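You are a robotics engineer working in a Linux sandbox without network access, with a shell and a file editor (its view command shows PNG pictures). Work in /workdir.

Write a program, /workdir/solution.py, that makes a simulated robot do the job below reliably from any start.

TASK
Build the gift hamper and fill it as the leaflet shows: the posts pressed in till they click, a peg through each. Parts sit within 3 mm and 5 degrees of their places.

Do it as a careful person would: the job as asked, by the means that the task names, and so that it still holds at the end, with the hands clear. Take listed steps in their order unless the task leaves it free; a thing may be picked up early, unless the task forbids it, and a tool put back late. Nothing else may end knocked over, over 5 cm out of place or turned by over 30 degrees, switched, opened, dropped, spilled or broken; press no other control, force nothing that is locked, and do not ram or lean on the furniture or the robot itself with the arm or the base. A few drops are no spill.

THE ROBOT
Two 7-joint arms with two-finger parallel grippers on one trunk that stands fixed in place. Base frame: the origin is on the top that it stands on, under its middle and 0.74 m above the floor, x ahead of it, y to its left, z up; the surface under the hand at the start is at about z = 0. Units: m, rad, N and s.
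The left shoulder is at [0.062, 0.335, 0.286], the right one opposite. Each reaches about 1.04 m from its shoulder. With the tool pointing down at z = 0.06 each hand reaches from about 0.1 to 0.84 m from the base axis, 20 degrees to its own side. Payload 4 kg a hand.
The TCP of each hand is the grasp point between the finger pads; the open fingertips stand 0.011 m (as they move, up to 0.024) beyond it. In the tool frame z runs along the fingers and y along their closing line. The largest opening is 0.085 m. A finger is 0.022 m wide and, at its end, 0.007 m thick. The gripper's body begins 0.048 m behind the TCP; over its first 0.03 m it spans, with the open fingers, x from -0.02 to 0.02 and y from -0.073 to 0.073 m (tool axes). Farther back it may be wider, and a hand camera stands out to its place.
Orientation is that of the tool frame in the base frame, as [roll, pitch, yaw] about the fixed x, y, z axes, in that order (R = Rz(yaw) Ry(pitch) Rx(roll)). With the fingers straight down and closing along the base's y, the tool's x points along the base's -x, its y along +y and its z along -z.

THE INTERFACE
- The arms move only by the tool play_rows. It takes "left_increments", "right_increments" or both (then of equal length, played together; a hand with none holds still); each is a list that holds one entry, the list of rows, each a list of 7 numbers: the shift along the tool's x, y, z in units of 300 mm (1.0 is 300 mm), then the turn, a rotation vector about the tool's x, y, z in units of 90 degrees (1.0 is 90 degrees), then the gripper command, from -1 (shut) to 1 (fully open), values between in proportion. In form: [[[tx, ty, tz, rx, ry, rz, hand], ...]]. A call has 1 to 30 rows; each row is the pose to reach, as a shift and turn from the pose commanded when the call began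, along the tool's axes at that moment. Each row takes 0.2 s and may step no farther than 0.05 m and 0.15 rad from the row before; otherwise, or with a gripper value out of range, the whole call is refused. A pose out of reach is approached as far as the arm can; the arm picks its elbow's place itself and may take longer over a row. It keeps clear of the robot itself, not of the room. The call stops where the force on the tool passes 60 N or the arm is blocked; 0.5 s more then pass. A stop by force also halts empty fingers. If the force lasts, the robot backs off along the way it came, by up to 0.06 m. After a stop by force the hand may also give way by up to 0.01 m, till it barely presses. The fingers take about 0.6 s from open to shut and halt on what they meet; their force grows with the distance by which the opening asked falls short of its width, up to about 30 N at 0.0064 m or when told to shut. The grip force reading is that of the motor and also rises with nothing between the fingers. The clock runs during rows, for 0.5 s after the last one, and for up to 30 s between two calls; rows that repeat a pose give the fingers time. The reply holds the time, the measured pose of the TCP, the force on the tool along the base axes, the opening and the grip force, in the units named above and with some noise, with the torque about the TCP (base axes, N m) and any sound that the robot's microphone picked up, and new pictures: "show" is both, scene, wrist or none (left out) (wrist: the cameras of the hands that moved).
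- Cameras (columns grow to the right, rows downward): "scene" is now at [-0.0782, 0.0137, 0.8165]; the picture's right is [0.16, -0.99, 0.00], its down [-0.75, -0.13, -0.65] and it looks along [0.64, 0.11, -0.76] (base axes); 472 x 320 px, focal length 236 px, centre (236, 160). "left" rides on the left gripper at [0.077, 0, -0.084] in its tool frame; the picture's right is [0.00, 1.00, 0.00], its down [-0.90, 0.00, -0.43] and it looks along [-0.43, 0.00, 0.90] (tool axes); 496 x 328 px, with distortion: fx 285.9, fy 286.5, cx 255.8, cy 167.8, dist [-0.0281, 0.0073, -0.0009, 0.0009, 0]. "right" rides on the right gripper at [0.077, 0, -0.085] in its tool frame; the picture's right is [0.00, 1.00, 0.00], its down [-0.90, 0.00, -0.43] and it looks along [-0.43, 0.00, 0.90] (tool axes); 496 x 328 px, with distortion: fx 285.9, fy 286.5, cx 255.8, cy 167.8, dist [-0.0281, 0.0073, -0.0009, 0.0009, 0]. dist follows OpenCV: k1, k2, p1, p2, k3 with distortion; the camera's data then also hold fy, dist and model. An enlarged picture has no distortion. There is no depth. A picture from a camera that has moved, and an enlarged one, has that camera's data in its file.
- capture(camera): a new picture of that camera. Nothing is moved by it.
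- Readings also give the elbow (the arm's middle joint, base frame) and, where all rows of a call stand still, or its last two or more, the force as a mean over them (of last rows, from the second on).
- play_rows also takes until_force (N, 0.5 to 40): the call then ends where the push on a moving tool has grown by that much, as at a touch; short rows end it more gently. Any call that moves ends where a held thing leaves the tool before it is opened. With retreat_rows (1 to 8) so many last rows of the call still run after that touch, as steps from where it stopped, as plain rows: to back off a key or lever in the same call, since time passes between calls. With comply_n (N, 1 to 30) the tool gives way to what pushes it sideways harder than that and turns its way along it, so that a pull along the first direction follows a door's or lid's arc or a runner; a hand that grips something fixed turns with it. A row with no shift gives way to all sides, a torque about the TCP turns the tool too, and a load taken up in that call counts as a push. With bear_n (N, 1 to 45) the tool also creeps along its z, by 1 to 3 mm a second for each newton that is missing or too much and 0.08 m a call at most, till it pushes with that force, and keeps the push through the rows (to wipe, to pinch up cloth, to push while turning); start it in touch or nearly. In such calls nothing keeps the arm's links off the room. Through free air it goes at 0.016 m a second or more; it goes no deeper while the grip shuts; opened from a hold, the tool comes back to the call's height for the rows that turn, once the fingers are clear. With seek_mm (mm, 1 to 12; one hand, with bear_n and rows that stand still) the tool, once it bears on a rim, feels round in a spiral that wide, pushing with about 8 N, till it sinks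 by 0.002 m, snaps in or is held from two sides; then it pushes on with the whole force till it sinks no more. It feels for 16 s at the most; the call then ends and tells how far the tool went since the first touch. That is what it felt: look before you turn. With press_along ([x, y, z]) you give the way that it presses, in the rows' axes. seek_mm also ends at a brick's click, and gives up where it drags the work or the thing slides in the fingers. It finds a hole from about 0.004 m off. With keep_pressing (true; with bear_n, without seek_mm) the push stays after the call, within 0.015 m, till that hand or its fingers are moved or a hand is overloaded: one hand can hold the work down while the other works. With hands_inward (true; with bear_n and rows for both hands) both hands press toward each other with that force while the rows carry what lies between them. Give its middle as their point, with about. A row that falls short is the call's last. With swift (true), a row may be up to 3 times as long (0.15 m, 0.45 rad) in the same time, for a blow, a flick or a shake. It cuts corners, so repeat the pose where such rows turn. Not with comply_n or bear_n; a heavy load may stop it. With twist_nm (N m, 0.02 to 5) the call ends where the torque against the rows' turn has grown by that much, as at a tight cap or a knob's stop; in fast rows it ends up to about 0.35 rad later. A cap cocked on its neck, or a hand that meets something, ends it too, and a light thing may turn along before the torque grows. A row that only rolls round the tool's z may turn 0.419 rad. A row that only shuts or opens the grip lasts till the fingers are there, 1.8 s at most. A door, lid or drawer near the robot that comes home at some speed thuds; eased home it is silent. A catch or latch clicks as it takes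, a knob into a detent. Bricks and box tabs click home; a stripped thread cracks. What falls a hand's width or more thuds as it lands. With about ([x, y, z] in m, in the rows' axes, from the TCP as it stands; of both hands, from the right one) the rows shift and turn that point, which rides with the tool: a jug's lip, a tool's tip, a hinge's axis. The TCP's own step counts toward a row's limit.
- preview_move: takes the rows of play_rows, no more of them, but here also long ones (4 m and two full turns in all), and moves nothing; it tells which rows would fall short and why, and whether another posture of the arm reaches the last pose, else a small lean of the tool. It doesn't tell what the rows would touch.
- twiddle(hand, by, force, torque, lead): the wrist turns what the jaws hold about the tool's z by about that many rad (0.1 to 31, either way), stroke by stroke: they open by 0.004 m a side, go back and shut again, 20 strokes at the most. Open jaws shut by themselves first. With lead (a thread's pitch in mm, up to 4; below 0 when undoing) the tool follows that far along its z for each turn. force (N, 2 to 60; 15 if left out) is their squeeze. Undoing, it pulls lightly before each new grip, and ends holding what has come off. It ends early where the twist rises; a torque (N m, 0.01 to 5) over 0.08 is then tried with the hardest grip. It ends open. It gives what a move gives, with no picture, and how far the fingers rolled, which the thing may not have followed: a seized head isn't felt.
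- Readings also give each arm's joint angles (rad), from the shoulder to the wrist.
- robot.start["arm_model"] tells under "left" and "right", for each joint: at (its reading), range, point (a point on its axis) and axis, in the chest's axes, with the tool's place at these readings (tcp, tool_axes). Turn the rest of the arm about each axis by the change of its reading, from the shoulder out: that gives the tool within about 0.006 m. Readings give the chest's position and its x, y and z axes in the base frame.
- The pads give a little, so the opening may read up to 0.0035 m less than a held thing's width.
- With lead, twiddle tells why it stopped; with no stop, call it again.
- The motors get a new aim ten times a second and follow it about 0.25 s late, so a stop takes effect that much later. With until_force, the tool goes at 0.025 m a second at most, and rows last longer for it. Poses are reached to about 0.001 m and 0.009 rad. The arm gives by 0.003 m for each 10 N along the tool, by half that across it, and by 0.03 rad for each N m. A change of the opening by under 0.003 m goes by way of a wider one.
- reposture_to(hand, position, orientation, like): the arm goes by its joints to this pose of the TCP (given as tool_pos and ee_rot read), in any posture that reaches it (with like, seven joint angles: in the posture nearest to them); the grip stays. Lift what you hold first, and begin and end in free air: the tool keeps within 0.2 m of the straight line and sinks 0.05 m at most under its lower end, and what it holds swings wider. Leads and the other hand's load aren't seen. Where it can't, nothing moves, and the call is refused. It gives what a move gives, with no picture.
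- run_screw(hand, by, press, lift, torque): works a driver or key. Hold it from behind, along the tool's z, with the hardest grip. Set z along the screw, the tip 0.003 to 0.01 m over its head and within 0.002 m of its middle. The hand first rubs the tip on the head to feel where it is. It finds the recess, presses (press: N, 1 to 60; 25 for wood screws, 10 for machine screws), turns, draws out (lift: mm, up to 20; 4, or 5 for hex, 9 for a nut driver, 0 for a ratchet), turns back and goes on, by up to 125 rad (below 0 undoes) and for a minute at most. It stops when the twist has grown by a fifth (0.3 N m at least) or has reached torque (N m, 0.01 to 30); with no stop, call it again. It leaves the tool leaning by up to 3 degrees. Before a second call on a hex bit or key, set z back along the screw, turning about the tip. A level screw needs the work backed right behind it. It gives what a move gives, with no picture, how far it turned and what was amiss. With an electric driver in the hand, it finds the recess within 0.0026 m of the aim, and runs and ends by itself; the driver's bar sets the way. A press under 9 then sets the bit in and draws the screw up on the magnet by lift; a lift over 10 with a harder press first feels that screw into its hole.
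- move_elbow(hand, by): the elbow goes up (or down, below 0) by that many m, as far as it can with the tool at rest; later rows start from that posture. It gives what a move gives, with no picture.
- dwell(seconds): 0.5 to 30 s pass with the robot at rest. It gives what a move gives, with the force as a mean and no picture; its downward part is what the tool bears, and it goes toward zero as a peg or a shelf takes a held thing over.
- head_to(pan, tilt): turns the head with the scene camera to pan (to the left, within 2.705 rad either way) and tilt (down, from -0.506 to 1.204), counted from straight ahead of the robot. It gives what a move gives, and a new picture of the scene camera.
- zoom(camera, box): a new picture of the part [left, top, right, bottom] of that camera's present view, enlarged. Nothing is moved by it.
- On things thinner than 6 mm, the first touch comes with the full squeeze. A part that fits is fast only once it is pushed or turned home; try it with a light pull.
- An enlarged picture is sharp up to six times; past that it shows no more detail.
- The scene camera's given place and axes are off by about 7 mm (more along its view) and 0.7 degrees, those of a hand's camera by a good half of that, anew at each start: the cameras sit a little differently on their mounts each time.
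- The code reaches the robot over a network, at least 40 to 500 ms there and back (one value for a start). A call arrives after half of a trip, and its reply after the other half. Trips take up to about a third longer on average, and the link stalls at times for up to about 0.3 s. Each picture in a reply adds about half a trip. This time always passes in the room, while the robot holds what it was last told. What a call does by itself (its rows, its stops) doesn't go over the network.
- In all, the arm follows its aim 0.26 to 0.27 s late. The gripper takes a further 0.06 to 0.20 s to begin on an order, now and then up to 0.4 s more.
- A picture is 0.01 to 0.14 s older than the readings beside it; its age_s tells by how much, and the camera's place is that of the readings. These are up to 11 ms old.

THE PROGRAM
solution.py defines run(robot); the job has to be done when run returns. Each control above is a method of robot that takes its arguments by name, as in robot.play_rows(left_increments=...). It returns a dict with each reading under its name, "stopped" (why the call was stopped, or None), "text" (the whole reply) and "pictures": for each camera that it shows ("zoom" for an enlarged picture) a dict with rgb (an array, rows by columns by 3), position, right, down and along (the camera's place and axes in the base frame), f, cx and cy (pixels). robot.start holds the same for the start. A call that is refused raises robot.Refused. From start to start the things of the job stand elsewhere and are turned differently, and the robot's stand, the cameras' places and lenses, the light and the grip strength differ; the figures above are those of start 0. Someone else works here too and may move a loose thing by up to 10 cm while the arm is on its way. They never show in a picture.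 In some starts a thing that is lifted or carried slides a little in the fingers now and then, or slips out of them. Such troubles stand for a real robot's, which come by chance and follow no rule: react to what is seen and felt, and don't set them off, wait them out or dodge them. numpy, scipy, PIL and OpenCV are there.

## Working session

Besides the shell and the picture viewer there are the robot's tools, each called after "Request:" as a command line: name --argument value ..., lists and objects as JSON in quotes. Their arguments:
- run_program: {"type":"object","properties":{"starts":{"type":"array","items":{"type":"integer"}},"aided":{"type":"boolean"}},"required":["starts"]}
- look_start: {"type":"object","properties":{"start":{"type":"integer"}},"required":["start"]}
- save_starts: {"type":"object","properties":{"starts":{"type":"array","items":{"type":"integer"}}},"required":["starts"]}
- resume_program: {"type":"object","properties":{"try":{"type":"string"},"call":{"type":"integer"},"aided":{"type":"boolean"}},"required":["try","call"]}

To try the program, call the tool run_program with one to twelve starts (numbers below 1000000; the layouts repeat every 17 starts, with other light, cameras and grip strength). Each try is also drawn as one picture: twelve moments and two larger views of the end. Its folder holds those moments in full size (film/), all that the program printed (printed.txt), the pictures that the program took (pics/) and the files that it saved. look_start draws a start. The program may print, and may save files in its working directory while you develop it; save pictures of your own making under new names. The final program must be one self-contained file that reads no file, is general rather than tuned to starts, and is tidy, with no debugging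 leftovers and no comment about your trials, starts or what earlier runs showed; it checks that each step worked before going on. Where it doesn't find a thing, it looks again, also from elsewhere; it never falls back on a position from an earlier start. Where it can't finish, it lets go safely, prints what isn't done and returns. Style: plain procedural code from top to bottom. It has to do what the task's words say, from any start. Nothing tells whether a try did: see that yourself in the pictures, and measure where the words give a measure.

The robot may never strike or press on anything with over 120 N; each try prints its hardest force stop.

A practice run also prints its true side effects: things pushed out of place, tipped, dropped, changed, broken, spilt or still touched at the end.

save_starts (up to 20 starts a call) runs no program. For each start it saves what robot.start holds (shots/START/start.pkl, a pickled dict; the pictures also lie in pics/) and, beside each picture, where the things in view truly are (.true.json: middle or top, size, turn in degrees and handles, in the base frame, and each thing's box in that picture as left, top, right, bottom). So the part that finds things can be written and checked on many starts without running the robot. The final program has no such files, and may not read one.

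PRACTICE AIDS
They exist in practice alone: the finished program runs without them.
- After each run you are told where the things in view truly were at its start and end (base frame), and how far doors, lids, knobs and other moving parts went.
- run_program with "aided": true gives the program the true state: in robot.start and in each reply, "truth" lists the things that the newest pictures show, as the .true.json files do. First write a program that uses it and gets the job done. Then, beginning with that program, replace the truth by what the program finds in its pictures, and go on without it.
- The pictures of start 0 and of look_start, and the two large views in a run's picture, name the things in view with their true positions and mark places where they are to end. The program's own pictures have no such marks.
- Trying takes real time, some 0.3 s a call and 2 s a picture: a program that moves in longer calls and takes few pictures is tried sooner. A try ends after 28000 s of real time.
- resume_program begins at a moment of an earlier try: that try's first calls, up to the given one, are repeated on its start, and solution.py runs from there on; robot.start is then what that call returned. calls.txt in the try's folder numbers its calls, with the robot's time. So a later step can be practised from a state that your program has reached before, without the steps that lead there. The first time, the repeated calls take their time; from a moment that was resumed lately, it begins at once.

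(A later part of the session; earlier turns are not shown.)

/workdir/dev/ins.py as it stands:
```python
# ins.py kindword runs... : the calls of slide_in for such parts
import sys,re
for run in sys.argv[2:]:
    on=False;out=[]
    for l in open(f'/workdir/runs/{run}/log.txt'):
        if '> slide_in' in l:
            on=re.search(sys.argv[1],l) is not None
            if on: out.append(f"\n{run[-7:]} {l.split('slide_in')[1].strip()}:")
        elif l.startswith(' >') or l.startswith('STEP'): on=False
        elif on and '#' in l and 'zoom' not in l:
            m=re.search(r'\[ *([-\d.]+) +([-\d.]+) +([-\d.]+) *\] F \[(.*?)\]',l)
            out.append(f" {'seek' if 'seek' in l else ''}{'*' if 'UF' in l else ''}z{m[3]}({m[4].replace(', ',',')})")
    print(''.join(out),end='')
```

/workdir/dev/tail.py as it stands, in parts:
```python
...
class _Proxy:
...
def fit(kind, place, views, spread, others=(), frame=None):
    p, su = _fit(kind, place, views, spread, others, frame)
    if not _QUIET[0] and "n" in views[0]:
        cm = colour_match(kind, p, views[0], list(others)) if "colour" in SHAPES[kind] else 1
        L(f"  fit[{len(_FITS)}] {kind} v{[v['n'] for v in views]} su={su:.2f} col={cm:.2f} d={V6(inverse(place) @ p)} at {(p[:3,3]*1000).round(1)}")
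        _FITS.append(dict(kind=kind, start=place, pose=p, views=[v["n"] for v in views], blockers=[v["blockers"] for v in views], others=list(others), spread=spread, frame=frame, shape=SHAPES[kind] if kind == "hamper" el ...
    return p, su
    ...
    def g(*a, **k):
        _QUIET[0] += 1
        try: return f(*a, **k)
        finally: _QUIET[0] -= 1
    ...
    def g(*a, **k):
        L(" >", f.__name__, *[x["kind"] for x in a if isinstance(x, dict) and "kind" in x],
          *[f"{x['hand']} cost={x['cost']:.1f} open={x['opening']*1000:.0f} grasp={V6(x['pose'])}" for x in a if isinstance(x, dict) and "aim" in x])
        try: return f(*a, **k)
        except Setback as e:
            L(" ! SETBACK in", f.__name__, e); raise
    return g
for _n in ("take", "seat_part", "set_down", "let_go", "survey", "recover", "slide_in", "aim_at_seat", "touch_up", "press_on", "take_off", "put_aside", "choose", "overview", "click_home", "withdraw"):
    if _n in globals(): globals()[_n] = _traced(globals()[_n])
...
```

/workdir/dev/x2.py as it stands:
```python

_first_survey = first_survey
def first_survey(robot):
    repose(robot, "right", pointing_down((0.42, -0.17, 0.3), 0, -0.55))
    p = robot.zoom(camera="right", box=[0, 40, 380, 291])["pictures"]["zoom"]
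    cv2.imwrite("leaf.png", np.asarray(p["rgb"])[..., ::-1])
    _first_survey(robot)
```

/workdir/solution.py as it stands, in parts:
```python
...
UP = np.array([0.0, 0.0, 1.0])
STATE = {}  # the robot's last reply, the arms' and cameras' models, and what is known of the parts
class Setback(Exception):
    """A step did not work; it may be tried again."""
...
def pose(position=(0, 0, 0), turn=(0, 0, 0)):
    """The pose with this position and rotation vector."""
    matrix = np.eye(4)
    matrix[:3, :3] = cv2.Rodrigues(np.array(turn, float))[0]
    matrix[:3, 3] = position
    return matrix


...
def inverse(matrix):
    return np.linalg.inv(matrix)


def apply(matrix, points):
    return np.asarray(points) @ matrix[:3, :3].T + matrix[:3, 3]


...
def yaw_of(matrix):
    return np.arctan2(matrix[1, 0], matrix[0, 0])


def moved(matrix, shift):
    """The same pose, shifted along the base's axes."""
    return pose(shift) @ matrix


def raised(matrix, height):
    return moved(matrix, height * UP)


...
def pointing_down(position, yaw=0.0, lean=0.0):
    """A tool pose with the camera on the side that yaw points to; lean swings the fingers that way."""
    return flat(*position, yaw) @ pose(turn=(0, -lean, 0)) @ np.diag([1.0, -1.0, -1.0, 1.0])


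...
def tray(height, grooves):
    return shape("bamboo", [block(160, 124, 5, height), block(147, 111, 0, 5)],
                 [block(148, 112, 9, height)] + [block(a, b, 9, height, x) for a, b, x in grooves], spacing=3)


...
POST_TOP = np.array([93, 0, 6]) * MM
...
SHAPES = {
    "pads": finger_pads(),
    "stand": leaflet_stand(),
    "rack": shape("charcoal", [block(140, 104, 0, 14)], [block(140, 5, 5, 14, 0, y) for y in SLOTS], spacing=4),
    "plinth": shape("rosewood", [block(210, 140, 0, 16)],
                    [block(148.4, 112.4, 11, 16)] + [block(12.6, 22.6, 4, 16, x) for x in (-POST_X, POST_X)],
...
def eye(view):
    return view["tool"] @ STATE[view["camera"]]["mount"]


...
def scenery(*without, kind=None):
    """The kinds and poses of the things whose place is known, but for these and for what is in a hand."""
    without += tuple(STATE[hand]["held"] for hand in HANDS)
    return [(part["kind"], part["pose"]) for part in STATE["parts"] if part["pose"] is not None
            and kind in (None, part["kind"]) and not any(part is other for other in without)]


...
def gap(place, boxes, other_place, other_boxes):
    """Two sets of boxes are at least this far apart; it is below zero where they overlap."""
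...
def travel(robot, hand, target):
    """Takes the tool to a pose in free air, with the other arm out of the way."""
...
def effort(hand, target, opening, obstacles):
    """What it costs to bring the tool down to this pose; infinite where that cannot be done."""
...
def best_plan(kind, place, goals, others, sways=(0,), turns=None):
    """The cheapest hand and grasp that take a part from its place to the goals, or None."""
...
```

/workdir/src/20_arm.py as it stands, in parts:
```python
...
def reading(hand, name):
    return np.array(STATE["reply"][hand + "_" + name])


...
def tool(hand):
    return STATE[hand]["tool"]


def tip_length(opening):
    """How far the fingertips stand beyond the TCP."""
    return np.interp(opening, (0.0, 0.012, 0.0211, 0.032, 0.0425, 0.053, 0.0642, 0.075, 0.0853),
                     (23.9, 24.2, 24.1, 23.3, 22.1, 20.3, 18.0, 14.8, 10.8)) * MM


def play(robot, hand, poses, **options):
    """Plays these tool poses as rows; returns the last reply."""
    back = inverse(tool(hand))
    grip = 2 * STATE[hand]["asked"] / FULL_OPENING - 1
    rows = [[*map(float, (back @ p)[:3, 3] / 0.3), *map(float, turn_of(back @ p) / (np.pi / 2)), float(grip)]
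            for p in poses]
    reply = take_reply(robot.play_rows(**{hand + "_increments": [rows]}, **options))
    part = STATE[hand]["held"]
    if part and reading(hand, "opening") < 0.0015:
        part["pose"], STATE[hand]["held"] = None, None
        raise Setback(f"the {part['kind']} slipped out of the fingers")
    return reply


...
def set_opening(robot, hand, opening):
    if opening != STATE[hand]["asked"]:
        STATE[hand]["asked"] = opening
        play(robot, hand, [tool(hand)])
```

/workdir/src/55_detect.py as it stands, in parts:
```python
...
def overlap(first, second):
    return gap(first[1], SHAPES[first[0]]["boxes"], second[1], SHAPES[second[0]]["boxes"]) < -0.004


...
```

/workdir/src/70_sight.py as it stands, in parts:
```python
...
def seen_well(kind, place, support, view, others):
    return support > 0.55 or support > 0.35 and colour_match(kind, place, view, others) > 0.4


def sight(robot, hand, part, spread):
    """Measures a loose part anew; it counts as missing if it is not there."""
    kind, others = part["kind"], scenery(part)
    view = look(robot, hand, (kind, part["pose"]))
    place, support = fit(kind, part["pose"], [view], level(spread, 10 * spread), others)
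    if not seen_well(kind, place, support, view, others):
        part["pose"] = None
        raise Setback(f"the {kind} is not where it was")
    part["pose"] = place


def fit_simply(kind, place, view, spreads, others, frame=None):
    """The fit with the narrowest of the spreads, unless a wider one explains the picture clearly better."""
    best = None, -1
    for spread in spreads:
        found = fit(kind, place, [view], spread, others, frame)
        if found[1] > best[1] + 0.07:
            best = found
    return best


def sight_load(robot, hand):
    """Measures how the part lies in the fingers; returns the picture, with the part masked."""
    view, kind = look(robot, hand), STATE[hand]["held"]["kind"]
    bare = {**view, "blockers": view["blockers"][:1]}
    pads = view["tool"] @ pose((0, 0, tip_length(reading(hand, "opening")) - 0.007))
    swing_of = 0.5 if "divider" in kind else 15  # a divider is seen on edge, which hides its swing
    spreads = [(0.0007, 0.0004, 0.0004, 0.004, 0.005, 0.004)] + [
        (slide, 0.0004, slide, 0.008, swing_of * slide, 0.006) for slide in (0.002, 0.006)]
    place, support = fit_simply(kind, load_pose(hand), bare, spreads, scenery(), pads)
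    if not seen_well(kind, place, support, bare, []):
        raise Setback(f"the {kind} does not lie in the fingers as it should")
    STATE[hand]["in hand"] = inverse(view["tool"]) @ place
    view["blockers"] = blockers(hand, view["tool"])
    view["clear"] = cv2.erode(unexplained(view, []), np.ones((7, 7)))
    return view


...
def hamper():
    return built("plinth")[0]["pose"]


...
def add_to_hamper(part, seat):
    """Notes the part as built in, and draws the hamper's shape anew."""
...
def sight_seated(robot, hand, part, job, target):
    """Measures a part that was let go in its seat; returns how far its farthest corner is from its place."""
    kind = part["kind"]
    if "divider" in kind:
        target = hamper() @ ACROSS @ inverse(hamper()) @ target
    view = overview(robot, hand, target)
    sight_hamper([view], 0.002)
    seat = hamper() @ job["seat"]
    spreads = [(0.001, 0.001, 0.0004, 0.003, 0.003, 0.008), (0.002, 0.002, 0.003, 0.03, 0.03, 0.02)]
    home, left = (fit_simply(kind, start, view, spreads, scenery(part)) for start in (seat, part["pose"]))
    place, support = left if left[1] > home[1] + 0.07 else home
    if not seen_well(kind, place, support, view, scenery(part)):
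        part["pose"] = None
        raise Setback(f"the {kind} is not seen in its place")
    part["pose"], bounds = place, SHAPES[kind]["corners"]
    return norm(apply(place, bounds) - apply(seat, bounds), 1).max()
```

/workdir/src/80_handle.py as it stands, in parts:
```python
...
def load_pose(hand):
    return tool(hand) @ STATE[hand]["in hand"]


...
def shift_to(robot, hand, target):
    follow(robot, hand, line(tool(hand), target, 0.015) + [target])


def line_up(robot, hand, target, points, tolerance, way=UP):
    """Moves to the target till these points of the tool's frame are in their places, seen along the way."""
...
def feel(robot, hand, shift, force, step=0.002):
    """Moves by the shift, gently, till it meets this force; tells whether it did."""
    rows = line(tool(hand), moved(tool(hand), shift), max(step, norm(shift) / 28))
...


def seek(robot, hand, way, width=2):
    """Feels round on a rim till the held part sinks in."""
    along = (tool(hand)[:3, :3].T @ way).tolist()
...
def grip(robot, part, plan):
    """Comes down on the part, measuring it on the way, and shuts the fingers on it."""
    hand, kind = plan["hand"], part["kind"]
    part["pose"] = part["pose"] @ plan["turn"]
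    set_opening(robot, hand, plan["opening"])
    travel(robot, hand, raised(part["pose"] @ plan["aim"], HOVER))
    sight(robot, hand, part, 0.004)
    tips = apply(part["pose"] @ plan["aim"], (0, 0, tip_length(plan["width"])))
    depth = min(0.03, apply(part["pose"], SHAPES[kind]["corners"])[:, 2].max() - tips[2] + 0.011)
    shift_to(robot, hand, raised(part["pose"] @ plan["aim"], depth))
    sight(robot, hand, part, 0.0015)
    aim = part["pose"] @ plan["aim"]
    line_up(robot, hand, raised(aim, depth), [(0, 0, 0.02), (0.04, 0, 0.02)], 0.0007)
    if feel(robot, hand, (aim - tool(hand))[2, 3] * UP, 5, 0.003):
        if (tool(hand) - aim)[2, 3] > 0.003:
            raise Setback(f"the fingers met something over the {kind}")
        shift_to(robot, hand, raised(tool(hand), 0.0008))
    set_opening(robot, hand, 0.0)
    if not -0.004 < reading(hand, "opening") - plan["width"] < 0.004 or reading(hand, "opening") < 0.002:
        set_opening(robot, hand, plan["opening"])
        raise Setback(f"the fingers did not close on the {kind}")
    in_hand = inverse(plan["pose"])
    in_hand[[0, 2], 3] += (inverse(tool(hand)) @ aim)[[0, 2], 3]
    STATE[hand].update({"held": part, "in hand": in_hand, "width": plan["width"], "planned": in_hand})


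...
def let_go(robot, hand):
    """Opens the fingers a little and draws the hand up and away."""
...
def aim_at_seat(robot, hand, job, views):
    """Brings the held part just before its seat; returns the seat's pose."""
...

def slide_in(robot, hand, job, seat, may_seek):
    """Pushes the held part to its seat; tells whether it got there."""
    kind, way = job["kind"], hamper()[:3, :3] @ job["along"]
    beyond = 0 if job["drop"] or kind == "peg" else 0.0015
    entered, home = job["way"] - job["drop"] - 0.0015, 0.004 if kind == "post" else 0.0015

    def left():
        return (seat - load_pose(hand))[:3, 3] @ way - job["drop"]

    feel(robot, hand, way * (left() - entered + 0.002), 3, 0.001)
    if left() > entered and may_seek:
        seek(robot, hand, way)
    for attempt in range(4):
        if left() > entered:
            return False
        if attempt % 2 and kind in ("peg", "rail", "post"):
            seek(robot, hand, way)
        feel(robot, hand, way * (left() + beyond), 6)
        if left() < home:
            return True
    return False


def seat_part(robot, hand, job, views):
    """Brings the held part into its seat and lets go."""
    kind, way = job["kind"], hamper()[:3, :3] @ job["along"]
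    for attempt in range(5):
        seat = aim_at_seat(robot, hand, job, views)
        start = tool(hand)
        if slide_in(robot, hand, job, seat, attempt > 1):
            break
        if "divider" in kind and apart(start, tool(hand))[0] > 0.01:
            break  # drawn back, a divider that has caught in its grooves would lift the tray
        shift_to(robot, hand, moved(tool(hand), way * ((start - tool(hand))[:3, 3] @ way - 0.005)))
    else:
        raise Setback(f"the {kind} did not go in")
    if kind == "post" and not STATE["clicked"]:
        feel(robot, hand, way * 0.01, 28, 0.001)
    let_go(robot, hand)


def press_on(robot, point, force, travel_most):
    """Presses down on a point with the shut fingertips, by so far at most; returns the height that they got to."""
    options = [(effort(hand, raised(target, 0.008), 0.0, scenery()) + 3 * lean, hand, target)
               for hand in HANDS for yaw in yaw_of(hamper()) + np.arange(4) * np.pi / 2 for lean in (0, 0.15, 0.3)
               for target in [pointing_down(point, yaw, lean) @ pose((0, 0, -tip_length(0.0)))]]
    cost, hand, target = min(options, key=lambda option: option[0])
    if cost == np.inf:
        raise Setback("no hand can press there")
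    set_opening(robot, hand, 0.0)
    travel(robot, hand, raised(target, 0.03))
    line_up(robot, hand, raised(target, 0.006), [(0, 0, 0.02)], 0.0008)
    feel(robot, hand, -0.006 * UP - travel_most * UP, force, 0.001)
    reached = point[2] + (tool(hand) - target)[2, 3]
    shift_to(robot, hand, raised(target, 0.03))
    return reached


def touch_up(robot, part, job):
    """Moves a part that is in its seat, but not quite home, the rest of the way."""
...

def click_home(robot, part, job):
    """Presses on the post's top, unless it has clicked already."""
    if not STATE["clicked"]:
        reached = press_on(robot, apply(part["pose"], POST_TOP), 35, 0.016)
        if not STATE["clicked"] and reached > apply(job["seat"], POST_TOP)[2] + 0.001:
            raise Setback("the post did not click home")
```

View /workdir/pics/a.png

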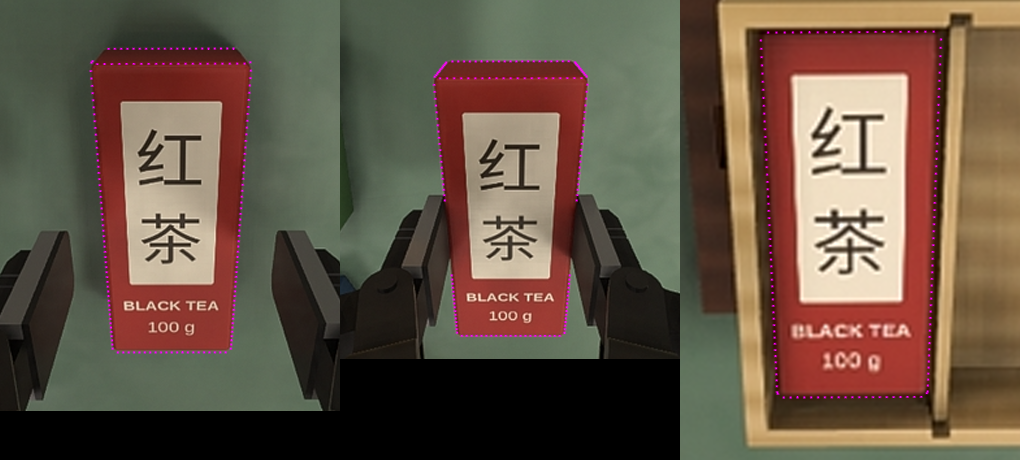

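```bash
cd /workdir && python3 - <<'E'
def sub(p,a,b):
    s=open(p).read(); assert s.count(a)==1,(p,a,s.count(a)); open(p,'w').write(s.replace(a,b))
sub('src/20_arm.py','''    if part and reading(hand, "opening") < 0.0015:
        part["pose"], STATE[hand]["held"] = None, None
''','''    if part and (reading(hand, "opening") < 0.0015 or "left the tool" in str(reply["stopped"])):
        part["pose"], part["last seen"], STATE[hand]["held"] = None, tool(hand) @ STATE[hand]["in hand"], None
        set_opening(robot, hand, STATE[hand]["width"])
''')
sub('src/55_detect.py','''    return gap(first[1], SHAPES[first[0]]["boxes"], second[1], SHAPES[second[0]]["boxes"]) < -0.004
''','''    depth = -gap(first[1], SHAPES[first[0]]["boxes"], second[1], SHAPES[second[0]]["boxes"])
    return depth > (0.03 if second[0] == "stand" else 0.004)
''')
sub('src/70_sight.py','''    best = None, -1
    for spread in spreads:
        found = fit(kind, place, [view], spread, others, frame)
        if found[1] > best[1] + 0.07:
            best = found
    return best
''','''    best = None, -1, False
    for spread in spreads:
        found, support = fit(kind, place, [view], spread, others, frame)
        if support > best[1] + 0.07:
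            best = found, support, spread is not spreads[0]
    return best
''')
sub('src/70_sight.py','''    place, support = fit_simply(kind, load_pose(hand), bare, spreads, scenery(), pads)
''','''    place, support, slid = fit_simply(kind, view["tool"] @ STATE[hand]["settled"], bare, spreads, scenery(), pads)
''')
sub('src/70_sight.py','''    STATE[hand]["in hand"] = inverse(view["tool"]) @ place
''','''    STATE[hand]["in hand"] = inverse(view["tool"]) @ place
    if slid:
        STATE[hand]["settled"] = STATE[hand]["in hand"]
''')
sub('src/70_sight.py','''    spreads = [(0.001, 0.001, 0.0004, 0.003, 0.003, 0.008), (0.002, 0.002, 0.003, 0.03, 0.03, 0.02)]
    home, left = (fit_simply(kind, start, view, spreads, scenery(part)) for start in (seat, part["pose"]))
    place, support = left if left[1] > home[1] + 0.07 else home
''','''    bounds, others = SHAPES[kind]["corners"], scenery(part)
    place, support = fit(kind, seat, [view], (0.0015, 0.0015, 0.0003, 0.002, 0.002, 0.01), others)
    for start in seat, part["pose"]:
        amiss, backing = fit(kind, start, [view], (0.002, 0.002, 0.003, 0.03, 0.03, 0.02), others)
        if backing > support + 0.07 and (apply(amiss, bounds) - apply(seat, bounds))[:, 2].min() > -0.0015:
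            place, support = amiss, backing
''')
sub('src/70_sight.py','''    if not seen_well(kind, place, support, view, scenery(part)):
        part["pose"] = None
        raise Setback(f"the {kind} is not seen in its place")
    part["pose"], bounds = place, SHAPES[kind]["corners"]
''','''    if not seen_well(kind, place, support, view, others):
        part["pose"], part["last seen"] = None, part["pose"]
        raise Setback(f"the {kind} is not seen in its place")
    part["pose"] = place
''')
sub('src/80_handle.py','''"width": plan["width"], "planned": in_hand})''','''"settled": in_hand, "planned": in_hand, "width": plan["width"]})''')
s=open('src/80_handle.py').read()
a=s.index('def slide_in'); b=s.index('def press_on')
s=s[:a]+'''def way_left(hand, job, seat):
    """How far the held part still is from where it is to be let go."""
    return (seat - load_pose(hand))[:3, 3] @ hamper()[:3, :3] @ job["along"] - job["drop"]


def enter(robot, hand, job, seat, may_seek):
    """Pushes the held part a little way past the rim; tells whether it went in."""
    way, rim = hamper()[:3, :3] @ job["along"], job["way"] - job["drop"]
    feel(robot, hand, way * (way_left(hand, job, seat) - rim + 0.0035), 3, 0.001)
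    early = way_left(hand, job, seat) - rim
    if early > -0.0015 and may_seek:
        seek(robot, hand, way)
    if way_left(hand, job, seat) - rim < min(early, 0) - 0.0015 or early < -0.0015:
        return True
    if 0.001 < early < 0.012:  # met so soon, the part has slid down in the fingers
        STATE[hand]["settled"] = inverse(tool(hand)) @ moved(load_pose(hand), early * way)
    return False


def push_home(robot, hand, job, seat):
    """Pushes the held part on till it is in its seat or is stopped."""
    kind, way = job["kind"], hamper()[:3, :3] @ job["along"]
    beyond = 0 if job["drop"] or kind == "peg" else 0.0015
    for attempt in range(4 if kind in ("peg", "rail", "post") else 1):
        if attempt % 2:
            seek(robot, hand, way)
        feel(robot, hand, way * (way_left(hand, job, seat) + beyond), 3.5 if "divider" in kind else 6)
        if way_left(hand, job, seat) < (0.004 if kind == "post" else 0.0015):
            break


def seat_part(robot, hand, job, views):
    """Brings the held part into its seat and lets go; tells whether it was felt to get all the way."""
    kind, way = job["kind"], hamper()[:3, :3] @ job["along"]
    for attempt in range(5):
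        seat = aim_at_seat(robot, hand, job, views)
        start = tool(hand)
        if enter(robot, hand, job, seat, attempt > 1):
            push_home(robot, hand, job, seat)
            # Drawn back, a divider that has caught in its grooves would lift the tray.
            if way_left(hand, job, seat) < (0.006 if kind == "post" else 0.01) or "divider" in kind:
                break
        elif attempt > 2 and job["way"] < 0.01:
            break  # a tray or the lid is safe on the rim, and can be taken from there afresh
        shift_to(robot, hand, moved(tool(hand), way * ((start - tool(hand))[:3, 3] @ way - 0.008)))
    else:
        raise Setback(f"the {kind} did not go in")
    if kind == "post" and not STATE["clicked"]:
        feel(robot, hand, way * 0.01, 28, 0.001)
    home = way_left(hand, job, seat) < 0.0015
    let_go(robot, hand)
    return home


'''+s[b:]
a=s.index('def press_on'); b=s.index('def click_home')
s=s[:a]+'''def press_on(robot, point, yaws, force, travel_most):
    """Presses down on a point with the shut fingertips, by so far at most; returns the height that they got to."""
    options = [(effort(hand, raised(target, 0.008), 0.0, scenery()) + 3 * lean, hand, target)
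               for hand in HANDS for yaw in yaws for lean in (0, 0.15, 0.3)
               for target in [pointing_down(point, yaw, lean) @ pose((0, 0, -tip_length(0.0)))]]
    cost, hand, target = min(options, key=lambda option: option[0])
    if cost == np.inf:
        raise Setback("no hand can press there")
    set_opening(robot, hand, 0.0)
    travel(robot, hand, raised(target, 0.03))
    line_up(robot, hand, raised(target, 0.008), [(0, 0, 0.02)], 0.0008)
    feel(robot, hand, -0.008 * UP - travel_most * UP, force, 0.001)
    reached = point[2] + (tool(hand) - target)[2, 3]
    shift_to(robot, hand, raised(target, 0.03))
    return reached


def press_down(robot, part, job):
    """Presses a divider or the rail down at its middle, where that cannot cock it."""
    seat, top = hamper() @ job["seat"], SHAPES[part["kind"]]["corners"].max(0) * UP
    above = max(0, (apply(part["pose"], top) - apply(seat, top))[2])
    yaws = yaw_of(seat) + np.array([0, np.pi])
    part["pose"] = raised(seat, above)
    reached = press_on(robot, apply(part["pose"], top), yaws, 10, above + 0.002)
    part["pose"] = raised(seat, max(0, reached - apply(seat, top)[2]))


def centre_peg(robot, part, job):
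    """Grips a peg that is in its hole once more, and slides it to the middle."""
    seat, way = hamper() @ job["seat"], hamper()[:3, 0]
    plan = best_plan("peg", part["pose"], [part["pose"], seat], scenery(part), turns=[np.eye(4)])
    if plan is None:
        raise Setback("the peg cannot be gripped again")
    grip(robot, part, plan)
    feel(robot, plan["hand"], way * ((seat - load_pose(plan["hand"]))[:3, 3] @ way), 15, 0.001)
    let_go(robot, plan["hand"])


'''+s[b:]
s=s.replace('''press_on(robot, apply(part["pose"], POST_TOP), 35, 0.016)''','''press_on(robot, apply(part["pose"], POST_TOP), yaw_of(hamper()) + np.arange(4) * np.pi / 2, 35, 0.016)''')
open('src/80_handle.py','w').write(s)
sub('src/90_main.py','''    seat_part(robot, hand, job, views)
    for attempt in range(4):
        miss = sight_seated(robot, hand, part, job, target)
        if job["kind"] == "post":
            click_home(robot, part, job)
        if job["kind"] == "post" or miss < (0.0018 if job["kind"] == "peg" else 0.003):
            return add_to_hamper(part, job["seat"])
        if attempt < 3:
            touch_up(robot, part, job)
    raise Setback(f"the {job['kind']} does not sit in its place")
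''','''    kind, home = job["kind"], seat_part(robot, hand, job, views)
    for attempt in range(4):
        if (attempt or not home) and ("divider" in kind or kind == "rail"):
            press_down(robot, part, job)
        elif attempt and kind == "peg":
            centre_peg(robot, part, job)
        elif attempt:
            break
        miss = sight_seated(robot, hand, part, job, target)
        if kind == "post":
            click_home(robot, part, job)
        if kind == "post" or miss < (0.0018 if kind == "peg" else 0.004 if "bar" in kind else 0.003):
            return add_to_hamper(part, job["seat"])
    raise Setback(f"the {kind} does not sit in its place")
''')
sub('dev/tail.py','"slide_in", "aim_at_seat", "touch_up",','"enter", "push_home", "aim_at_seat", "press_down", "centre_peg",')
E
sed -i "s/if '> slide_in' in l:/if '> enter' in l:/; s/l.split('slide_in')/l.split('enter')/; s/elif l.startswith(' >') or/elif l.startswith(' >') and 'push_home' not in l or/" dev/ins.py
./mk.sh dev/tail.py dev/x2.py; python3 -c "import pyflakes" 2>&1; cat > dev/names.py <<'E'
# undefined global names in solution.py
import ast,builtins,symtable
src=open('/workdir/solution.py').read();t=symtable.symtable(src,'s','exec')
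glob={s.get_name() for s in t.get_symbols() if s.is_assigned() or s.is_imported() or s.is_namespace()};used=set()
def walk(x):
    for s in x.get_symbols():
        if s.is_referenced() and (s.is_global() or x is t):
            used.add(s.get_name())
            if s.get_name() not in glob and not hasattr(builtins,s.get_name()): print('undefined',s.get_name(),'in',x.get_name())
        if x is not t and x.get_type()=='function' and s.is_local() and s.is_assigned() and not s.is_referenced() and not s.get_name().startswith('_') and not any(s.get_name() in [q.get_name() for q in c.get_symbols()] for c in x.get_children()): print('unused local',s.get_name(),'in',x.get_name())
    for c in x.get_children(): walk(c)
walk(t);print('unused',sorted(g for g in glob-used if not g.startswith('_')))
E
python3 dev/names.py
```

```text
Traceback (most recent call last):
  File "<string>", line 1, in <module>
    import pyflakes
ModuleNotFoundError: No module named 'pyflakes'
unused local back in play
unused local grip in play
unused local middles in carve
unused local i in carve
unused local x in genexpr
unused local z in genexpr
unused local long_enough in edge_samples
unused local tint in share
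unused local rack in detect_dividers
unused local middle in find_stands
unused local without in scenery
unused local sways in best_detour
unused local swing_of in sight_load
unused local spread in sight_seat
unused local way in goals_of
unused local sways in choose
undefined dev_run in run
unused []
```

```bash
cd /workdir && sed -i '/unused local/d' dev/names.py
```

```text
(no output)
```

Request:
run_program --starts '[4,8,10,11,12,13,14,15]'

```text
start 4: the program ran to its end; ended at 1112 s after 628 calls; force stops 0; side effects: none; picture: runs/017_start4/film.png
truly, at the start (base frame, m): hamper plinth middle [0.525, 0.127, 0.008], turned -177.0 degrees; deep hamper tray middle [0.448, 0.321, 0.03], turned 172.0 degrees; shallow hamper tray middle [0.512, -0.074, 0.021], turned 72.0 degrees; long notched divider middle [0.702, 0.114, 0.02], turned 88.0 degrees; short notched divider middle [0.728, 0.113, 0.02], turned 88.0 degrees; plain divider middle [0.78, 0.111, 0.018], turned 88.0 degrees; plain divider middle [0.754, 0.112, 0.018], turned 88.0 degrees; small dark honey jar middle [0.76, 0.262, 0.021], turned -26.0 degrees; small dark honey jar middle [0.454, 0.448, 0.021], turned 76.0 degrees; small pale honey jar middle [0.597, 0.261, 0.021], turned -144.0 degrees; small pale honey jar middle [0.483, 0.517, 0.021], turned 177.0 degrees; red tea bar middle [0.72, 0.421, 0.012], turned -114.0 degrees; green tea bar middle [0.766, 0.523, 0.012], turned 62.0 degrees; blue tea bar middle [0.62, 0.587, 0.012], turned -93.0 degrees; hamper lid middle [0.56, -0.323, 0.014], turned -92.0 degrees; bamboo peg middle [0.741, -0.382, 0.005], turned 116.0 degrees
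truly, at the end (base frame, m): hamper plinth middle [0.524, 0.127, 0.008], turned -177.0 degrees; deep hamper tray middle [0.524, 0.127, 0.041], turned -177.0 degrees; shallow hamper tray middle [0.523, 0.127, 0.086], turned -177.0 degrees; long notched divider middle [0.524, 0.127, 0.035], turned -177.0 degrees; short notched divider middle [0.523, 0.127, 0.035], turned 93.0 degrees; plain divider middle [0.498, 0.126, 0.087], turned 93.0 degrees; plain divider middle [0.548, 0.128, 0.087], turned 93.0 degrees; small dark honey jar middle [0.56, 0.157, 0.041], turned 157.0 degrees; small dark honey jar middle [0.487, 0.096, 0.041], turned -100.0 degrees; small pale honey jar middle [0.562, 0.099, 0.041], turned 39.0 degrees; small pale honey jar middle [0.483, 0.153, 0.041], turned -1.0 degrees; red tea bar middle [0.572, 0.129, 0.086], turned -177.0 degrees; green tea bar middle [0.522, 0.128, 0.086], turned 3.0 degrees; blue tea bar middle [0.472, 0.124, 0.086], turned -177.0 degrees; hamper lid middle [0.523, 0.127, 0.114], turned 3.0 degrees; bamboo peg middle [0.666, -0.349, 0.005], turned 132.0 degrees
Setback with the red bar: the red bar is not where it was.
Setback with the post: a move was stopped: stopped in row 2 (left hand): the arm was blocked (upper arm on something outside); the commanded pose is now the measured one.
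Setback with the post: a move was stopped: stopped in row 4 (left hand): the arm was blocked (upper arm on something outside); the commanded pose is now the measured one.
Setback with the post: a move was stopped: stopped in row 3 (left hand): the arm was blocked (upper arm on something outside); the commanded pose is now the measured one.
Setback with the post: a move was stopped: stopped in row 3 (left hand): the arm was blocked (upper arm on something outside); the commanded pose is now the measured one.
Setback with the post: a move was stopped: stopped in row 4 (left hand): the arm was blocked (upper arm on something outside); the commanded pose is now the measured one.
Setback with the post: a move was stopped: stopped in row 4 (left hand): the arm was blocked (upper arm on something outside); the commanded pose is now the measured one.
Not done: post, rail, peg, peg.

start 8: the program ran to its end; ended at 813 s after 442 calls; force stops 0; side effects: none; picture: runs/017_start8/film.png
truly, at the start (base frame, m): hamper plinth middle [0.532, 0.119, 0.008], turned 90.0 degrees; deep hamper tray middle [0.481, 0.375, 0.03], turned 101.0 degrees; shallow hamper tray middle [0.523, -0.12, 0.021], turned 94.0 degrees; long notched divider middle [0.691, 0.116, 0.02], turned 76.0 degrees; short notched divider middle [0.717, 0.11, 0.02], turned 76.0 degrees; plain divider middle [0.767, 0.097, 0.018], turned 76.0 degrees; plain divider middle [0.742, 0.103, 0.018], turned 76.0 degrees; small dark honey jar middle [0.761, 0.253, 0.021], turned -20.0 degrees; small dark honey jar middle [0.678, 0.262, 0.021], turned 49.0 degrees; small pale honey jar middle [0.67, 0.385, 0.021], turned 154.0 degrees; small pale honey jar middle [0.658, 0.487, 0.021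], turned 165.0 degrees; red tea bar middle [0.622, 0.602, 0.012], turned 94.0 degrees; green tea bar middle [0.479, 0.565, 0.012], turned -140.0 degrees; blue tea bar middle [0.753, 0.408, 0.012], turned 12.0 degrees; hamper lid middle [0.553, -0.319, 0.014], turned 18.0 degrees; hamper handle rail middle [0.79, -0.14, 0.007], turned 87.0 degrees
truly, at the end (base frame, m): hamper plinth middle [0.532, 0.12, 0.008], turned 90.0 degrees; deep hamper tray middle [0.532, 0.12, 0.041], turned 90.0 degrees; shallow hamper tray middle [0.531, 0.12, 0.086], turned -90.0 degrees; long notched divider middle [0.532, 0.12, 0.035], turned 90.0 degrees; short notched divider middle [0.532, 0.12, 0.035], turned -180.0 degrees; plain divider middle [0.531, 0.145, 0.087], turned -179.0 degrees; plain divider middle [0.532, 0.095, 0.087], turned -180.0 degrees; small dark honey jar middle [0.56, 0.083, 0.041], turned 70.0 degrees; small dark honey jar middle [0.503, 0.158, 0.041], turned 140.0 degrees; small pale honey jar middle [0.559, 0.158, 0.041], turned -116.0 degrees; small pale honey jar middle [0.503, 0.083, 0.041], turned -105.0 degrees; red tea bar middle [0.532, 0.069, 0.086], turned 91.0 degrees; green tea bar middle [0.479, 0.565, 0.012], turned -140.0 degrees; blue tea bar middle [0.753, 0.408, 0.012], turned 12.0 degrees; hamper lid middle [0.553, -0.319, 0.014], turned 18.0 degrees; bamboo peg middle [0.706, -0.324, 0.005], turned 16.0 degrees
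Setback with the red bar: the red bar does not sit in its place.
Setback with the red bar: the fingers did not close on the red bar.
Setback with the red bar: the fingers did not close on the red bar.
Setback with the red bar: the fingers did not close on the red bar.
Setback with the red bar: the fingers did not close on the red bar.
Setback with the red bar: the fingers did not close on the red bar.
Not done: red bar, green bar, blue bar, lid, post, post, rail, peg, peg.

start 10: the program ran to its end; ended at 923 s after 519 calls; force stops 0; side effects: none; picture: runs/017_start10/film.png
truly, at the start (base frame, m): hamper plinth middle [0.555, 0.12, 0.008], turned 90.0 degrees; deep hamper tray middle [0.453, 0.355, 0.03], turned 161.0 degrees; shallow hamper tray middle [0.481, -0.101, 0.021], turned 103.0 degrees; long notched divider middle [0.684, 0.105, 0.02], turned 92.0 degrees; short notched divider middle [0.71, 0.106, 0.02], turned 92.0 degrees; plain divider middle [0.762, 0.108, 0.018], turned 92.0 degrees; plain divider middle [0.736, 0.107, 0.018], turned 92.0 degrees; small dark honey jar middle [0.419, 0.114, 0.021], turned 21.0 degrees; small dark honey jar middle [0.418, 0.558, 0.021], turned 25.0 degrees; small pale honey jar middle [0.8, 0.353, 0.021], turned 7.0 degrees; small pale honey jar middle [0.67, 0.274, 0.021], turned 124.0 degrees; red tea bar middle [0.692, 0.385, 0.012], turned -81.0 degrees; green tea bar middle [0.579, 0.573, 0.012], turned -52.0 degrees; blue tea bar middle [0.761, 0.564, 0.012], turned -149.0 degrees; hamper lid middle [0.463, -0.292, 0.014], turned 180.0 degrees; bamboo peg middle [0.765, -0.243, 0.005], turned 5.0 degrees
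truly, at the end (base frame, m): hamper plinth middle [0.555, 0.12, 0.008], turned 90.0 degrees; deep hamper tray middle [0.555, 0.121, 0.041], turned -90.0 degrees; shallow hamper tray middle [0.554, 0.121, 0.086], turned -90.0 degrees; long notched divider middle [0.555, 0.121, 0.035], turned 90.0 degrees; short notched divider middle [0.555, 0.12, 0.035], turned 0.0 degrees; plain divider middle [0.554, 0.147, 0.087], turned -180.0 degrees; plain divider middle [0.554, 0.096, 0.087], turned 180.0 degrees; small dark honey jar middle [0.583, 0.084, 0.041], turned 111.0 degrees; small dark honey jar middle [0.526, 0.158, 0.041], turned 115.0 degrees; small pale honey jar middle [0.583, 0.158, 0.041], turned 7.0 degrees; small pale honey jar middle [0.525, 0.084, 0.041], turned -145.0 degrees; red tea bar middle [0.554, 0.071, 0.086], turned -90.0 degrees; green tea bar middle [0.579, 0.573, 0.012], turned -52.0 degrees; blue tea bar middle [0.761, 0.564, 0.012], turned -149.0 degrees; hamper lid middle [0.463, -0.292, 0.014], turned 180.0 degrees; bamboo peg middle [0.682, -0.308, 0.005], turned -52.0 degrees
Setback with the long divider: the long divider does not sit in its place.
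Setback with the red bar: the red bar does not sit in its place.
Setback with the red bar: the fingers did not close on the red bar.
Setback with the red bar: the fingers did not close on the red bar.
Setback with the red bar: the fingers did not close on the red bar.
Setback with the red bar: the fingers did not close on the red bar.
Setback with the red bar: the fingers did not close on the red bar.
Not done: red bar, green bar, blue bar, lid, post, post, rail, peg, peg.

start 11: the program ran to its end; ended at 643 s after 370 calls; force stops 0; side effects: none; picture: runs/017_start11/film.png
truly, at the start (base frame, m): hamper plinth middle [0.573, 0.13, 0.008], turned 88.0 degrees; deep hamper tray middle [0.462, 0.352, 0.03], turned 88.0 degrees; shallow hamper tray middle [0.492, -0.085, 0.021], turned -178.0 degrees; long notched divider middle [0.693, 0.106, 0.02], turned 87.0 degrees; short notched divider middle [0.719, 0.105, 0.02], turned 87.0 degrees; plain divider middle [0.771, 0.103, 0.018], turned 87.0 degrees; plain divider middle [0.745, 0.104, 0.018], turned 87.0 degrees; small dark honey jar middle [0.662, 0.293, 0.021], turned 67.0 degrees; small dark honey jar middle [0.761, 0.355, 0.021], turned -49.0 degrees; small pale honey jar middle [0.789, 0.261, 0.021], turned -36.0 degrees; small pale honey jar middle [0.674, 0.617, 0.021], turned 42.0 degrees; red tea bar middle [0.692, 0.471, 0.012], turned 138.0 degrees; green tea bar middle [0.395, 0.518, 0.012], turned -170.0 degrees; blue tea bar middle [0.495, 0.563, 0.012], turned 0.0 degrees; hamper lid middle [0.606, -0.313, 0.014], turned 165.0 degrees; bamboo peg middle [0.766, -0.301, 0.005], turned -12.0 degrees
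truly, at the end (base frame, m): hamper plinth middle [0.573, 0.13, 0.008], turned 88.0 degrees; deep hamper tray middle [0.574, 0.13, 0.041], turned 88.0 degrees; shallow hamper tray middle [0.574, 0.129, 0.086], turned -92.0 degrees; long notched divider middle [0.574, 0.13, 0.035], turned 88.0 degrees; short notched divider middle [0.574, 0.13, 0.035], turned -2.0 degrees; plain divider middle [0.575, 0.154, 0.087], turned 178.0 degrees; plain divider middle [0.573, 0.104, 0.087], turned 178.0 degrees; small dark honey jar middle [0.547, 0.167, 0.041], turned 150.0 degrees; small dark honey jar middle [0.601, 0.091, 0.041], turned 39.0 degrees; small pale honey jar middle [0.603, 0.166, 0.041], turned -38.0 degrees; small pale honey jar middle [0.543, 0.093, 0.041], turned 131.0 degrees; red tea bar middle [0.585, 0.101, 0.115], turned 87.0 degrees; green tea bar middle [0.395, 0.518, 0.012], turned -170.0 degrees; blue tea bar middle [0.495, 0.563, 0.012], turned 0.0 degrees; hamper lid middle [0.606, -0.313, 0.014], turned 165.0 degrees; hamper handle rail middle [0.787, -0.097, 0.007], turned 95.0 degrees
Setback with the red bar: the red bar slipped out of the fingers.
Setback with the red bar: no red bar was found.
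Setback with the red bar: no red bar was found.
Setback with the red bar: no red bar was found.
Setback with the red bar: no red bar was found.
Setback with the red bar: no red bar was found.
Not done: red bar, green bar, blue bar, lid, post, post, rail, peg, peg.

start 12: the program ran to its end; ended at 637 s after 347 calls; force stops 0; side effects: none; picture: runs/017_start12/film.png
truly, at the start (base frame, m): hamper plinth middle [0.573, 0.113, 0.008], turned 91.0 degrees; deep hamper tray middle [0.441, 0.353, 0.03], turned 24.0 degrees; shallow hamper tray middle [0.535, -0.119, 0.021], turned 90.0 degrees; long notched divider middle [0.708, 0.112, 0.02], turned 81.0 degrees; short notched divider middle [0.734, 0.107, 0.02], turned 81.0 degrees; plain divider middle [0.785, 0.099, 0.018], turned 81.0 degrees; plain divider middle [0.76, 0.103, 0.018], turned 81.0 degrees; small dark honey jar middle [0.758, 0.478, 0.021], turned 73.0 degrees; small dark honey jar middle [0.628, 0.35, 0.021], turned 35.0 degrees; small pale honey jar middle [0.61, 0.491, 0.021], turned -15.0 degrees; small pale honey jar middle [0.409, 0.198, 0.021], turned 55.0 degrees; red tea bar middle [0.372, 0.537, 0.012], turned 170.0 degrees; green tea bar middle [0.753, 0.33, 0.012], turned 35.0 degrees; blue tea bar middle [0.676, 0.609, 0.012], turned -113.0 degrees; hamper lid middle [0.555, -0.308, 0.014], turned 16.0 degrees; bamboo peg middle [0.726, -0.248, 0.005], turned 100.0 degrees
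truly, at the end (base frame, m): hamper plinth middle [0.573, 0.114, 0.008], turned 91.0 degrees; deep hamper tray middle [0.572, 0.115, 0.041], turned 91.0 degrees; shallow hamper tray middle [0.573, 0.114, 0.086], turned -88.0 degrees; long notched divider middle [0.572, 0.115, 0.035], turned 91.0 degrees; short notched divider middle [0.572, 0.115, 0.035], turned 1.0 degrees; plain divider middle [0.786, 0.099, 0.018], turned 81.0 degrees; plain divider middle [0.574, 0.089, 0.102], turned -179.0 degrees; small dark honey jar middle [0.602, 0.079, 0.041], turned 97.0 degrees; small dark honey jar middle [0.544, 0.152, 0.041], turned 127.0 degrees; small pale honey jar middle [0.545, 0.076, 0.041], turned 77.0 degrees; small pale honey jar middle [0.599, 0.154, 0.041], turned 147.0 degrees; red tea bar middle [0.372, 0.537, 0.012], turned 170.0 degrees; green tea bar middle [0.753, 0.33, 0.012], turned 35.0 degrees; blue tea bar middle [0.676, 0.609, 0.012], turned -113.0 degrees; hamper lid middle [0.555, -0.308, 0.014], turned 16.0 degrees; bamboo peg middle [0.726, -0.248, 0.005], turned 100.0 degrees
Setback with the plain divider: the plain divider is not seen in its place.
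Setback with the plain divider: no way was found to take the plain divider.
Setback with the plain divider: no way was found to take the plain divider.
Setback with the plain divider: no way was found to take the plain divider.
Setback with the plain divider: no way was found to take the plain divider.
Setback with the plain divider: no way was found to take the plain divider.
Not done: plain divider, plain divider, red bar, green bar, blue bar, lid, post, post, rail, peg, peg.

start 13: the program ran to its end; ended at 1159 s after 529 calls; force stops 0; side effects: none; picture: runs/017_start13/film.png
truly, at the start (base frame, m): hamper plinth middle [0.538, 0.12, 0.008], turned 94.0 degrees; deep hamper tray middle [0.544, 0.328, 0.03], turned 92.0 degrees; shallow hamper tray middle [0.509, -0.167, 0.021], turned 82.0 degrees; long notched divider middle [0.681, 0.113, 0.02], turned 100.0 degrees; short notched divider middle [0.706, 0.118, 0.02], turned 100.0 degrees; plain divider middle [0.758, 0.127, 0.018], turned 100.0 degrees; plain divider middle [0.732, 0.122, 0.018], turned 100.0 degrees; small dark honey jar middle [0.666, 0.312, 0.021], turned 59.0 degrees; small dark honey jar middle [0.789, 0.542, 0.021], turned 59.0 degrees; small pale honey jar middle [0.771, 0.248, 0.021], turned 51.0 degrees; small pale honey jar middle [0.403, 0.522, 0.021], turned -110.0 degrees; red tea bar middle [0.695, 0.442, 0.012], turned 171.0 degrees; green tea bar middle [0.579, 0.459, 0.012], turned -104.0 degrees; blue tea bar middle [0.525, 0.591, 0.012], turned -41.0 degrees; hamper lid middle [0.548, -0.334, 0.014], turned 1.0 degrees; bamboo peg middle [0.791, -0.299, 0.005], turned 69.0 degrees
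truly, at the end (base frame, m): hamper plinth middle [0.536, 0.122, 0.008], turned 95.0 degrees; deep hamper tray middle [0.535, 0.123, 0.041], turned 95.0 degrees; shallow hamper tray middle [0.535, 0.123, 0.086], turned -85.0 degrees; long notched divider middle [0.535, 0.123, 0.035], turned 95.0 degrees; short notched divider middle [0.536, 0.123, 0.035], turned 5.0 degrees; plain divider middle [0.533, 0.149, 0.087], turned -175.0 degrees; plain divider middle [0.538, 0.098, 0.087], turned -175.0 degrees; small dark honey jar middle [0.504, 0.158, 0.041], turned 153.0 degrees; small dark honey jar middle [0.569, 0.088, 0.041], turned 64.0 degrees; small pale honey jar middle [0.561, 0.163, 0.041], turned 102.0 degrees; small pale honey jar middle [0.51, 0.084, 0.041], turned -16.0 degrees; red tea bar middle [0.54, 0.073, 0.086], turned -86.0 degrees; green tea bar middle [0.579, 0.459, 0.012], turned -104.0 degrees; blue tea bar middle [0.525, 0.591, 0.012], turned -41.0 degrees; hamper lid middle [0.548, -0.334, 0.014], turned 1.0 degrees; hamper handle rail middle [0.753, -0.103, 0.007], turned 89.0 degrees
Setback with the long divider: the long divider slipped out of the fingers.
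Setback with the shallow tray: the shallow tray slipped out of the fingers.
Setback with the plain divider: the plain divider slipped out of the fingers.
Setback with the red bar: the red bar does not sit in its place.
Setback with the red bar: the fingers did not close on the red bar.
Setback with the red bar: the fingers did not close on the red bar.
Setback with the red bar: the fingers did not close on the red bar.
Setback with the red bar: the fingers did not close on the red bar.
Setback with the red bar: the fingers did not close on the red bar.
Not done: red bar, green bar, blue bar, lid, post, post, rail, peg, peg.

start 14: the program ran to its end; ended at 478 s after 257 calls; force stops 0; side effects: none; picture: runs/017_start14/film.png
truly, at the start (base frame, m): hamper plinth middle [0.511, 0.138, 0.008], turned 177.0 degrees; deep hamper tray middle [0.443, 0.33, 0.03], turned -178.0 degrees; shallow hamper tray middle [0.498, -0.07, 0.021], turned -101.0 degrees; long notched divider middle [0.655, 0.095, 0.02], turned 91.0 degrees; short notched divider middle [0.681, 0.096, 0.02], turned 91.0 degrees; plain divider middle [0.733, 0.096, 0.018], turned 91.0 degrees; plain divider middle [0.707, 0.096, 0.018], turned 91.0 degrees; small dark honey jar middle [0.605, 0.338, 0.021], turned 75.0 degrees; small dark honey jar middle [0.8, 0.276, 0.021], turned -6.0 degrees; small pale honey jar middle [0.709, 0.247, 0.021], turned 111.0 degrees; small pale honey jar middle [0.745, 0.557, 0.021], turned 133.0 degrees; red tea bar middle [0.714, 0.387, 0.012], turned -141.0 degrees; green tea bar middle [0.476, 0.565, 0.012], turned -10.0 degrees; blue tea bar middle [0.604, 0.507, 0.012], turned -4.0 degrees; hamper lid middle [0.543, -0.308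, 0.014], turned 82.0 degrees; hamper handle rail middle [0.796, -0.094, 0.007], turned -96.0 degrees
truly, at the end (base frame, m): hamper plinth middle [0.512, 0.137, 0.008], turned 177.0 degrees; deep hamper tray middle [0.513, 0.137, 0.041], turned 177.0 degrees; shallow hamper tray middle [0.498, -0.07, 0.021], turned -101.0 degrees; long notched divider middle [0.513, 0.137, 0.035], turned 177.0 degrees; short notched divider middle [0.513, 0.137, 0.035], turned -93.0 degrees; plain divider middle [0.732, 0.096, 0.018], turned 90.0 degrees; plain divider middle [0.706, 0.096, 0.018], turned 90.0 degrees; small dark honey jar middle [0.476, 0.111, 0.041], turned -105.0 degrees; small dark honey jar middle [0.551, 0.164, 0.041], turned -98.0 degrees; small pale honey jar middle [0.548, 0.105, 0.041], turned -72.0 degrees; small pale honey jar middle [0.727, 0.436, 0.021], turned 111.0 degrees; red tea bar middle [0.712, 0.384, 0.012], turned -138.0 degrees; green tea bar middle [0.476, 0.565, 0.012], turned -10.0 degrees; blue tea bar middle [0.604, 0.507, 0.012], turned -4.0 degrees; hamper lid middle [0.543, -0.308, 0.014], turned 82.0 degrees; bamboo peg middle [0.705, -0.329, 0.005], turned 155.0 degrees
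Setback with the pale jar: the pale jar slipped out of the fingers.
Setback with the pale jar: no pale jar was found.
Setback with the pale jar: no pale jar was found.
Setback with the pale jar: no pale jar was found.
Setback with the pale jar: no pale jar was found.
Setback with the pale jar: no pale jar was found.
Not done: pale jar, shallow tray, plain divider, plain divider, red bar, green bar, blue bar, lid, post, post, rail, peg, peg.

start 15: the program ran to its end; ended at 1011 s after 551 calls; force stops 0; side effects: none; picture: runs/017_start15/film.png
truly, at the start (base frame, m): hamper plinth middle [0.572, 0.131, 0.008], turned 87.0 degrees; deep hamper tray middle [0.505, 0.343, 0.03], turned 91.0 degrees; shallow hamper tray middle [0.501, -0.086, 0.021], turned 104.0 degrees; long notched divider middle [0.685, 0.108, 0.02], turned 93.0 degrees; short notched divider middle [0.711, 0.11, 0.02], turned 93.0 degrees; plain divider middle [0.763, 0.112, 0.018], turned 93.0 degrees; plain divider middle [0.737, 0.111, 0.018], turned 93.0 degrees; small dark honey jar middle [0.662, 0.434, 0.021], turned 80.0 degrees; small dark honey jar middle [0.63, 0.295, 0.021], turned -89.0 degrees; small pale honey jar middle [0.728, 0.245, 0.021], turned 119.0 degrees; small pale honey jar middle [0.741, 0.347, 0.021], turned 5.0 degrees; red tea bar middle [0.741, 0.549, 0.012], turned 31.0 degrees; green tea bar middle [0.449, 0.531, 0.012], turned -135.0 degrees; blue tea bar middle [0.583, 0.546, 0.012], turned -159.0 degrees; hamper lid middle [0.546, -0.301, 0.014], turned 100.0 degrees; hamper handle rail middle [0.76, -0.095, 0.007], turned 90.0 degrees
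truly, at the end (base frame, m): hamper plinth middle [0.572, 0.131, 0.008], turned 87.0 degrees; deep hamper tray middle [0.573, 0.131, 0.041], turned 87.0 degrees; shallow hamper tray middle [0.572, 0.131, 0.086], turned 87.0 degrees; long notched divider middle [0.573, 0.13, 0.035], turned 87.0 degrees; short notched divider middle [0.573, 0.131, 0.035], turned 177.0 degrees; plain divider middle [0.574, 0.156, 0.087], turned 177.0 degrees; plain divider middle [0.571, 0.105, 0.087], turned 177.0 degrees; small dark honey jar middle [0.6, 0.091, 0.041], turned 166.0 degrees; small dark honey jar middle [0.546, 0.168, 0.041], turned -2.0 degrees; small pale honey jar middle [0.542, 0.094, 0.041], turned -154.0 degrees; small pale honey jar middle [0.602, 0.166, 0.041], turned 93.0 degrees; red tea bar middle [0.571, 0.08, 0.086], turned 87.0 degrees; green tea bar middle [0.574, 0.13, 0.086], turned -93.0 degrees; blue tea bar middle [0.583, 0.546, 0.012], turned -159.0 degrees; hamper lid middle [0.546, -0.301, 0.014], turned 100.0 degrees; hamper handle rail middle [0.76, -0.095, 0.007], turned 90.0 degrees
Setback with the short divider: the short divider slipped out of the fingers.
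Setback with the red bar: the red bar slipped out of the fingers.
Setback with the green bar: the green bar does not sit in its place.
Setback with the green bar: the fingers did not close on the green bar.
Setback with the green bar: the fingers did not close on the green bar.
Setback with the green bar: the fingers did not close on the green bar.
Setback with the green bar: the fingers did not close on the green bar.
Setback with the green bar: the fingers did not close on the green bar.
Not done: green bar, blue bar, lid, post, post, rail, peg, peg.
```

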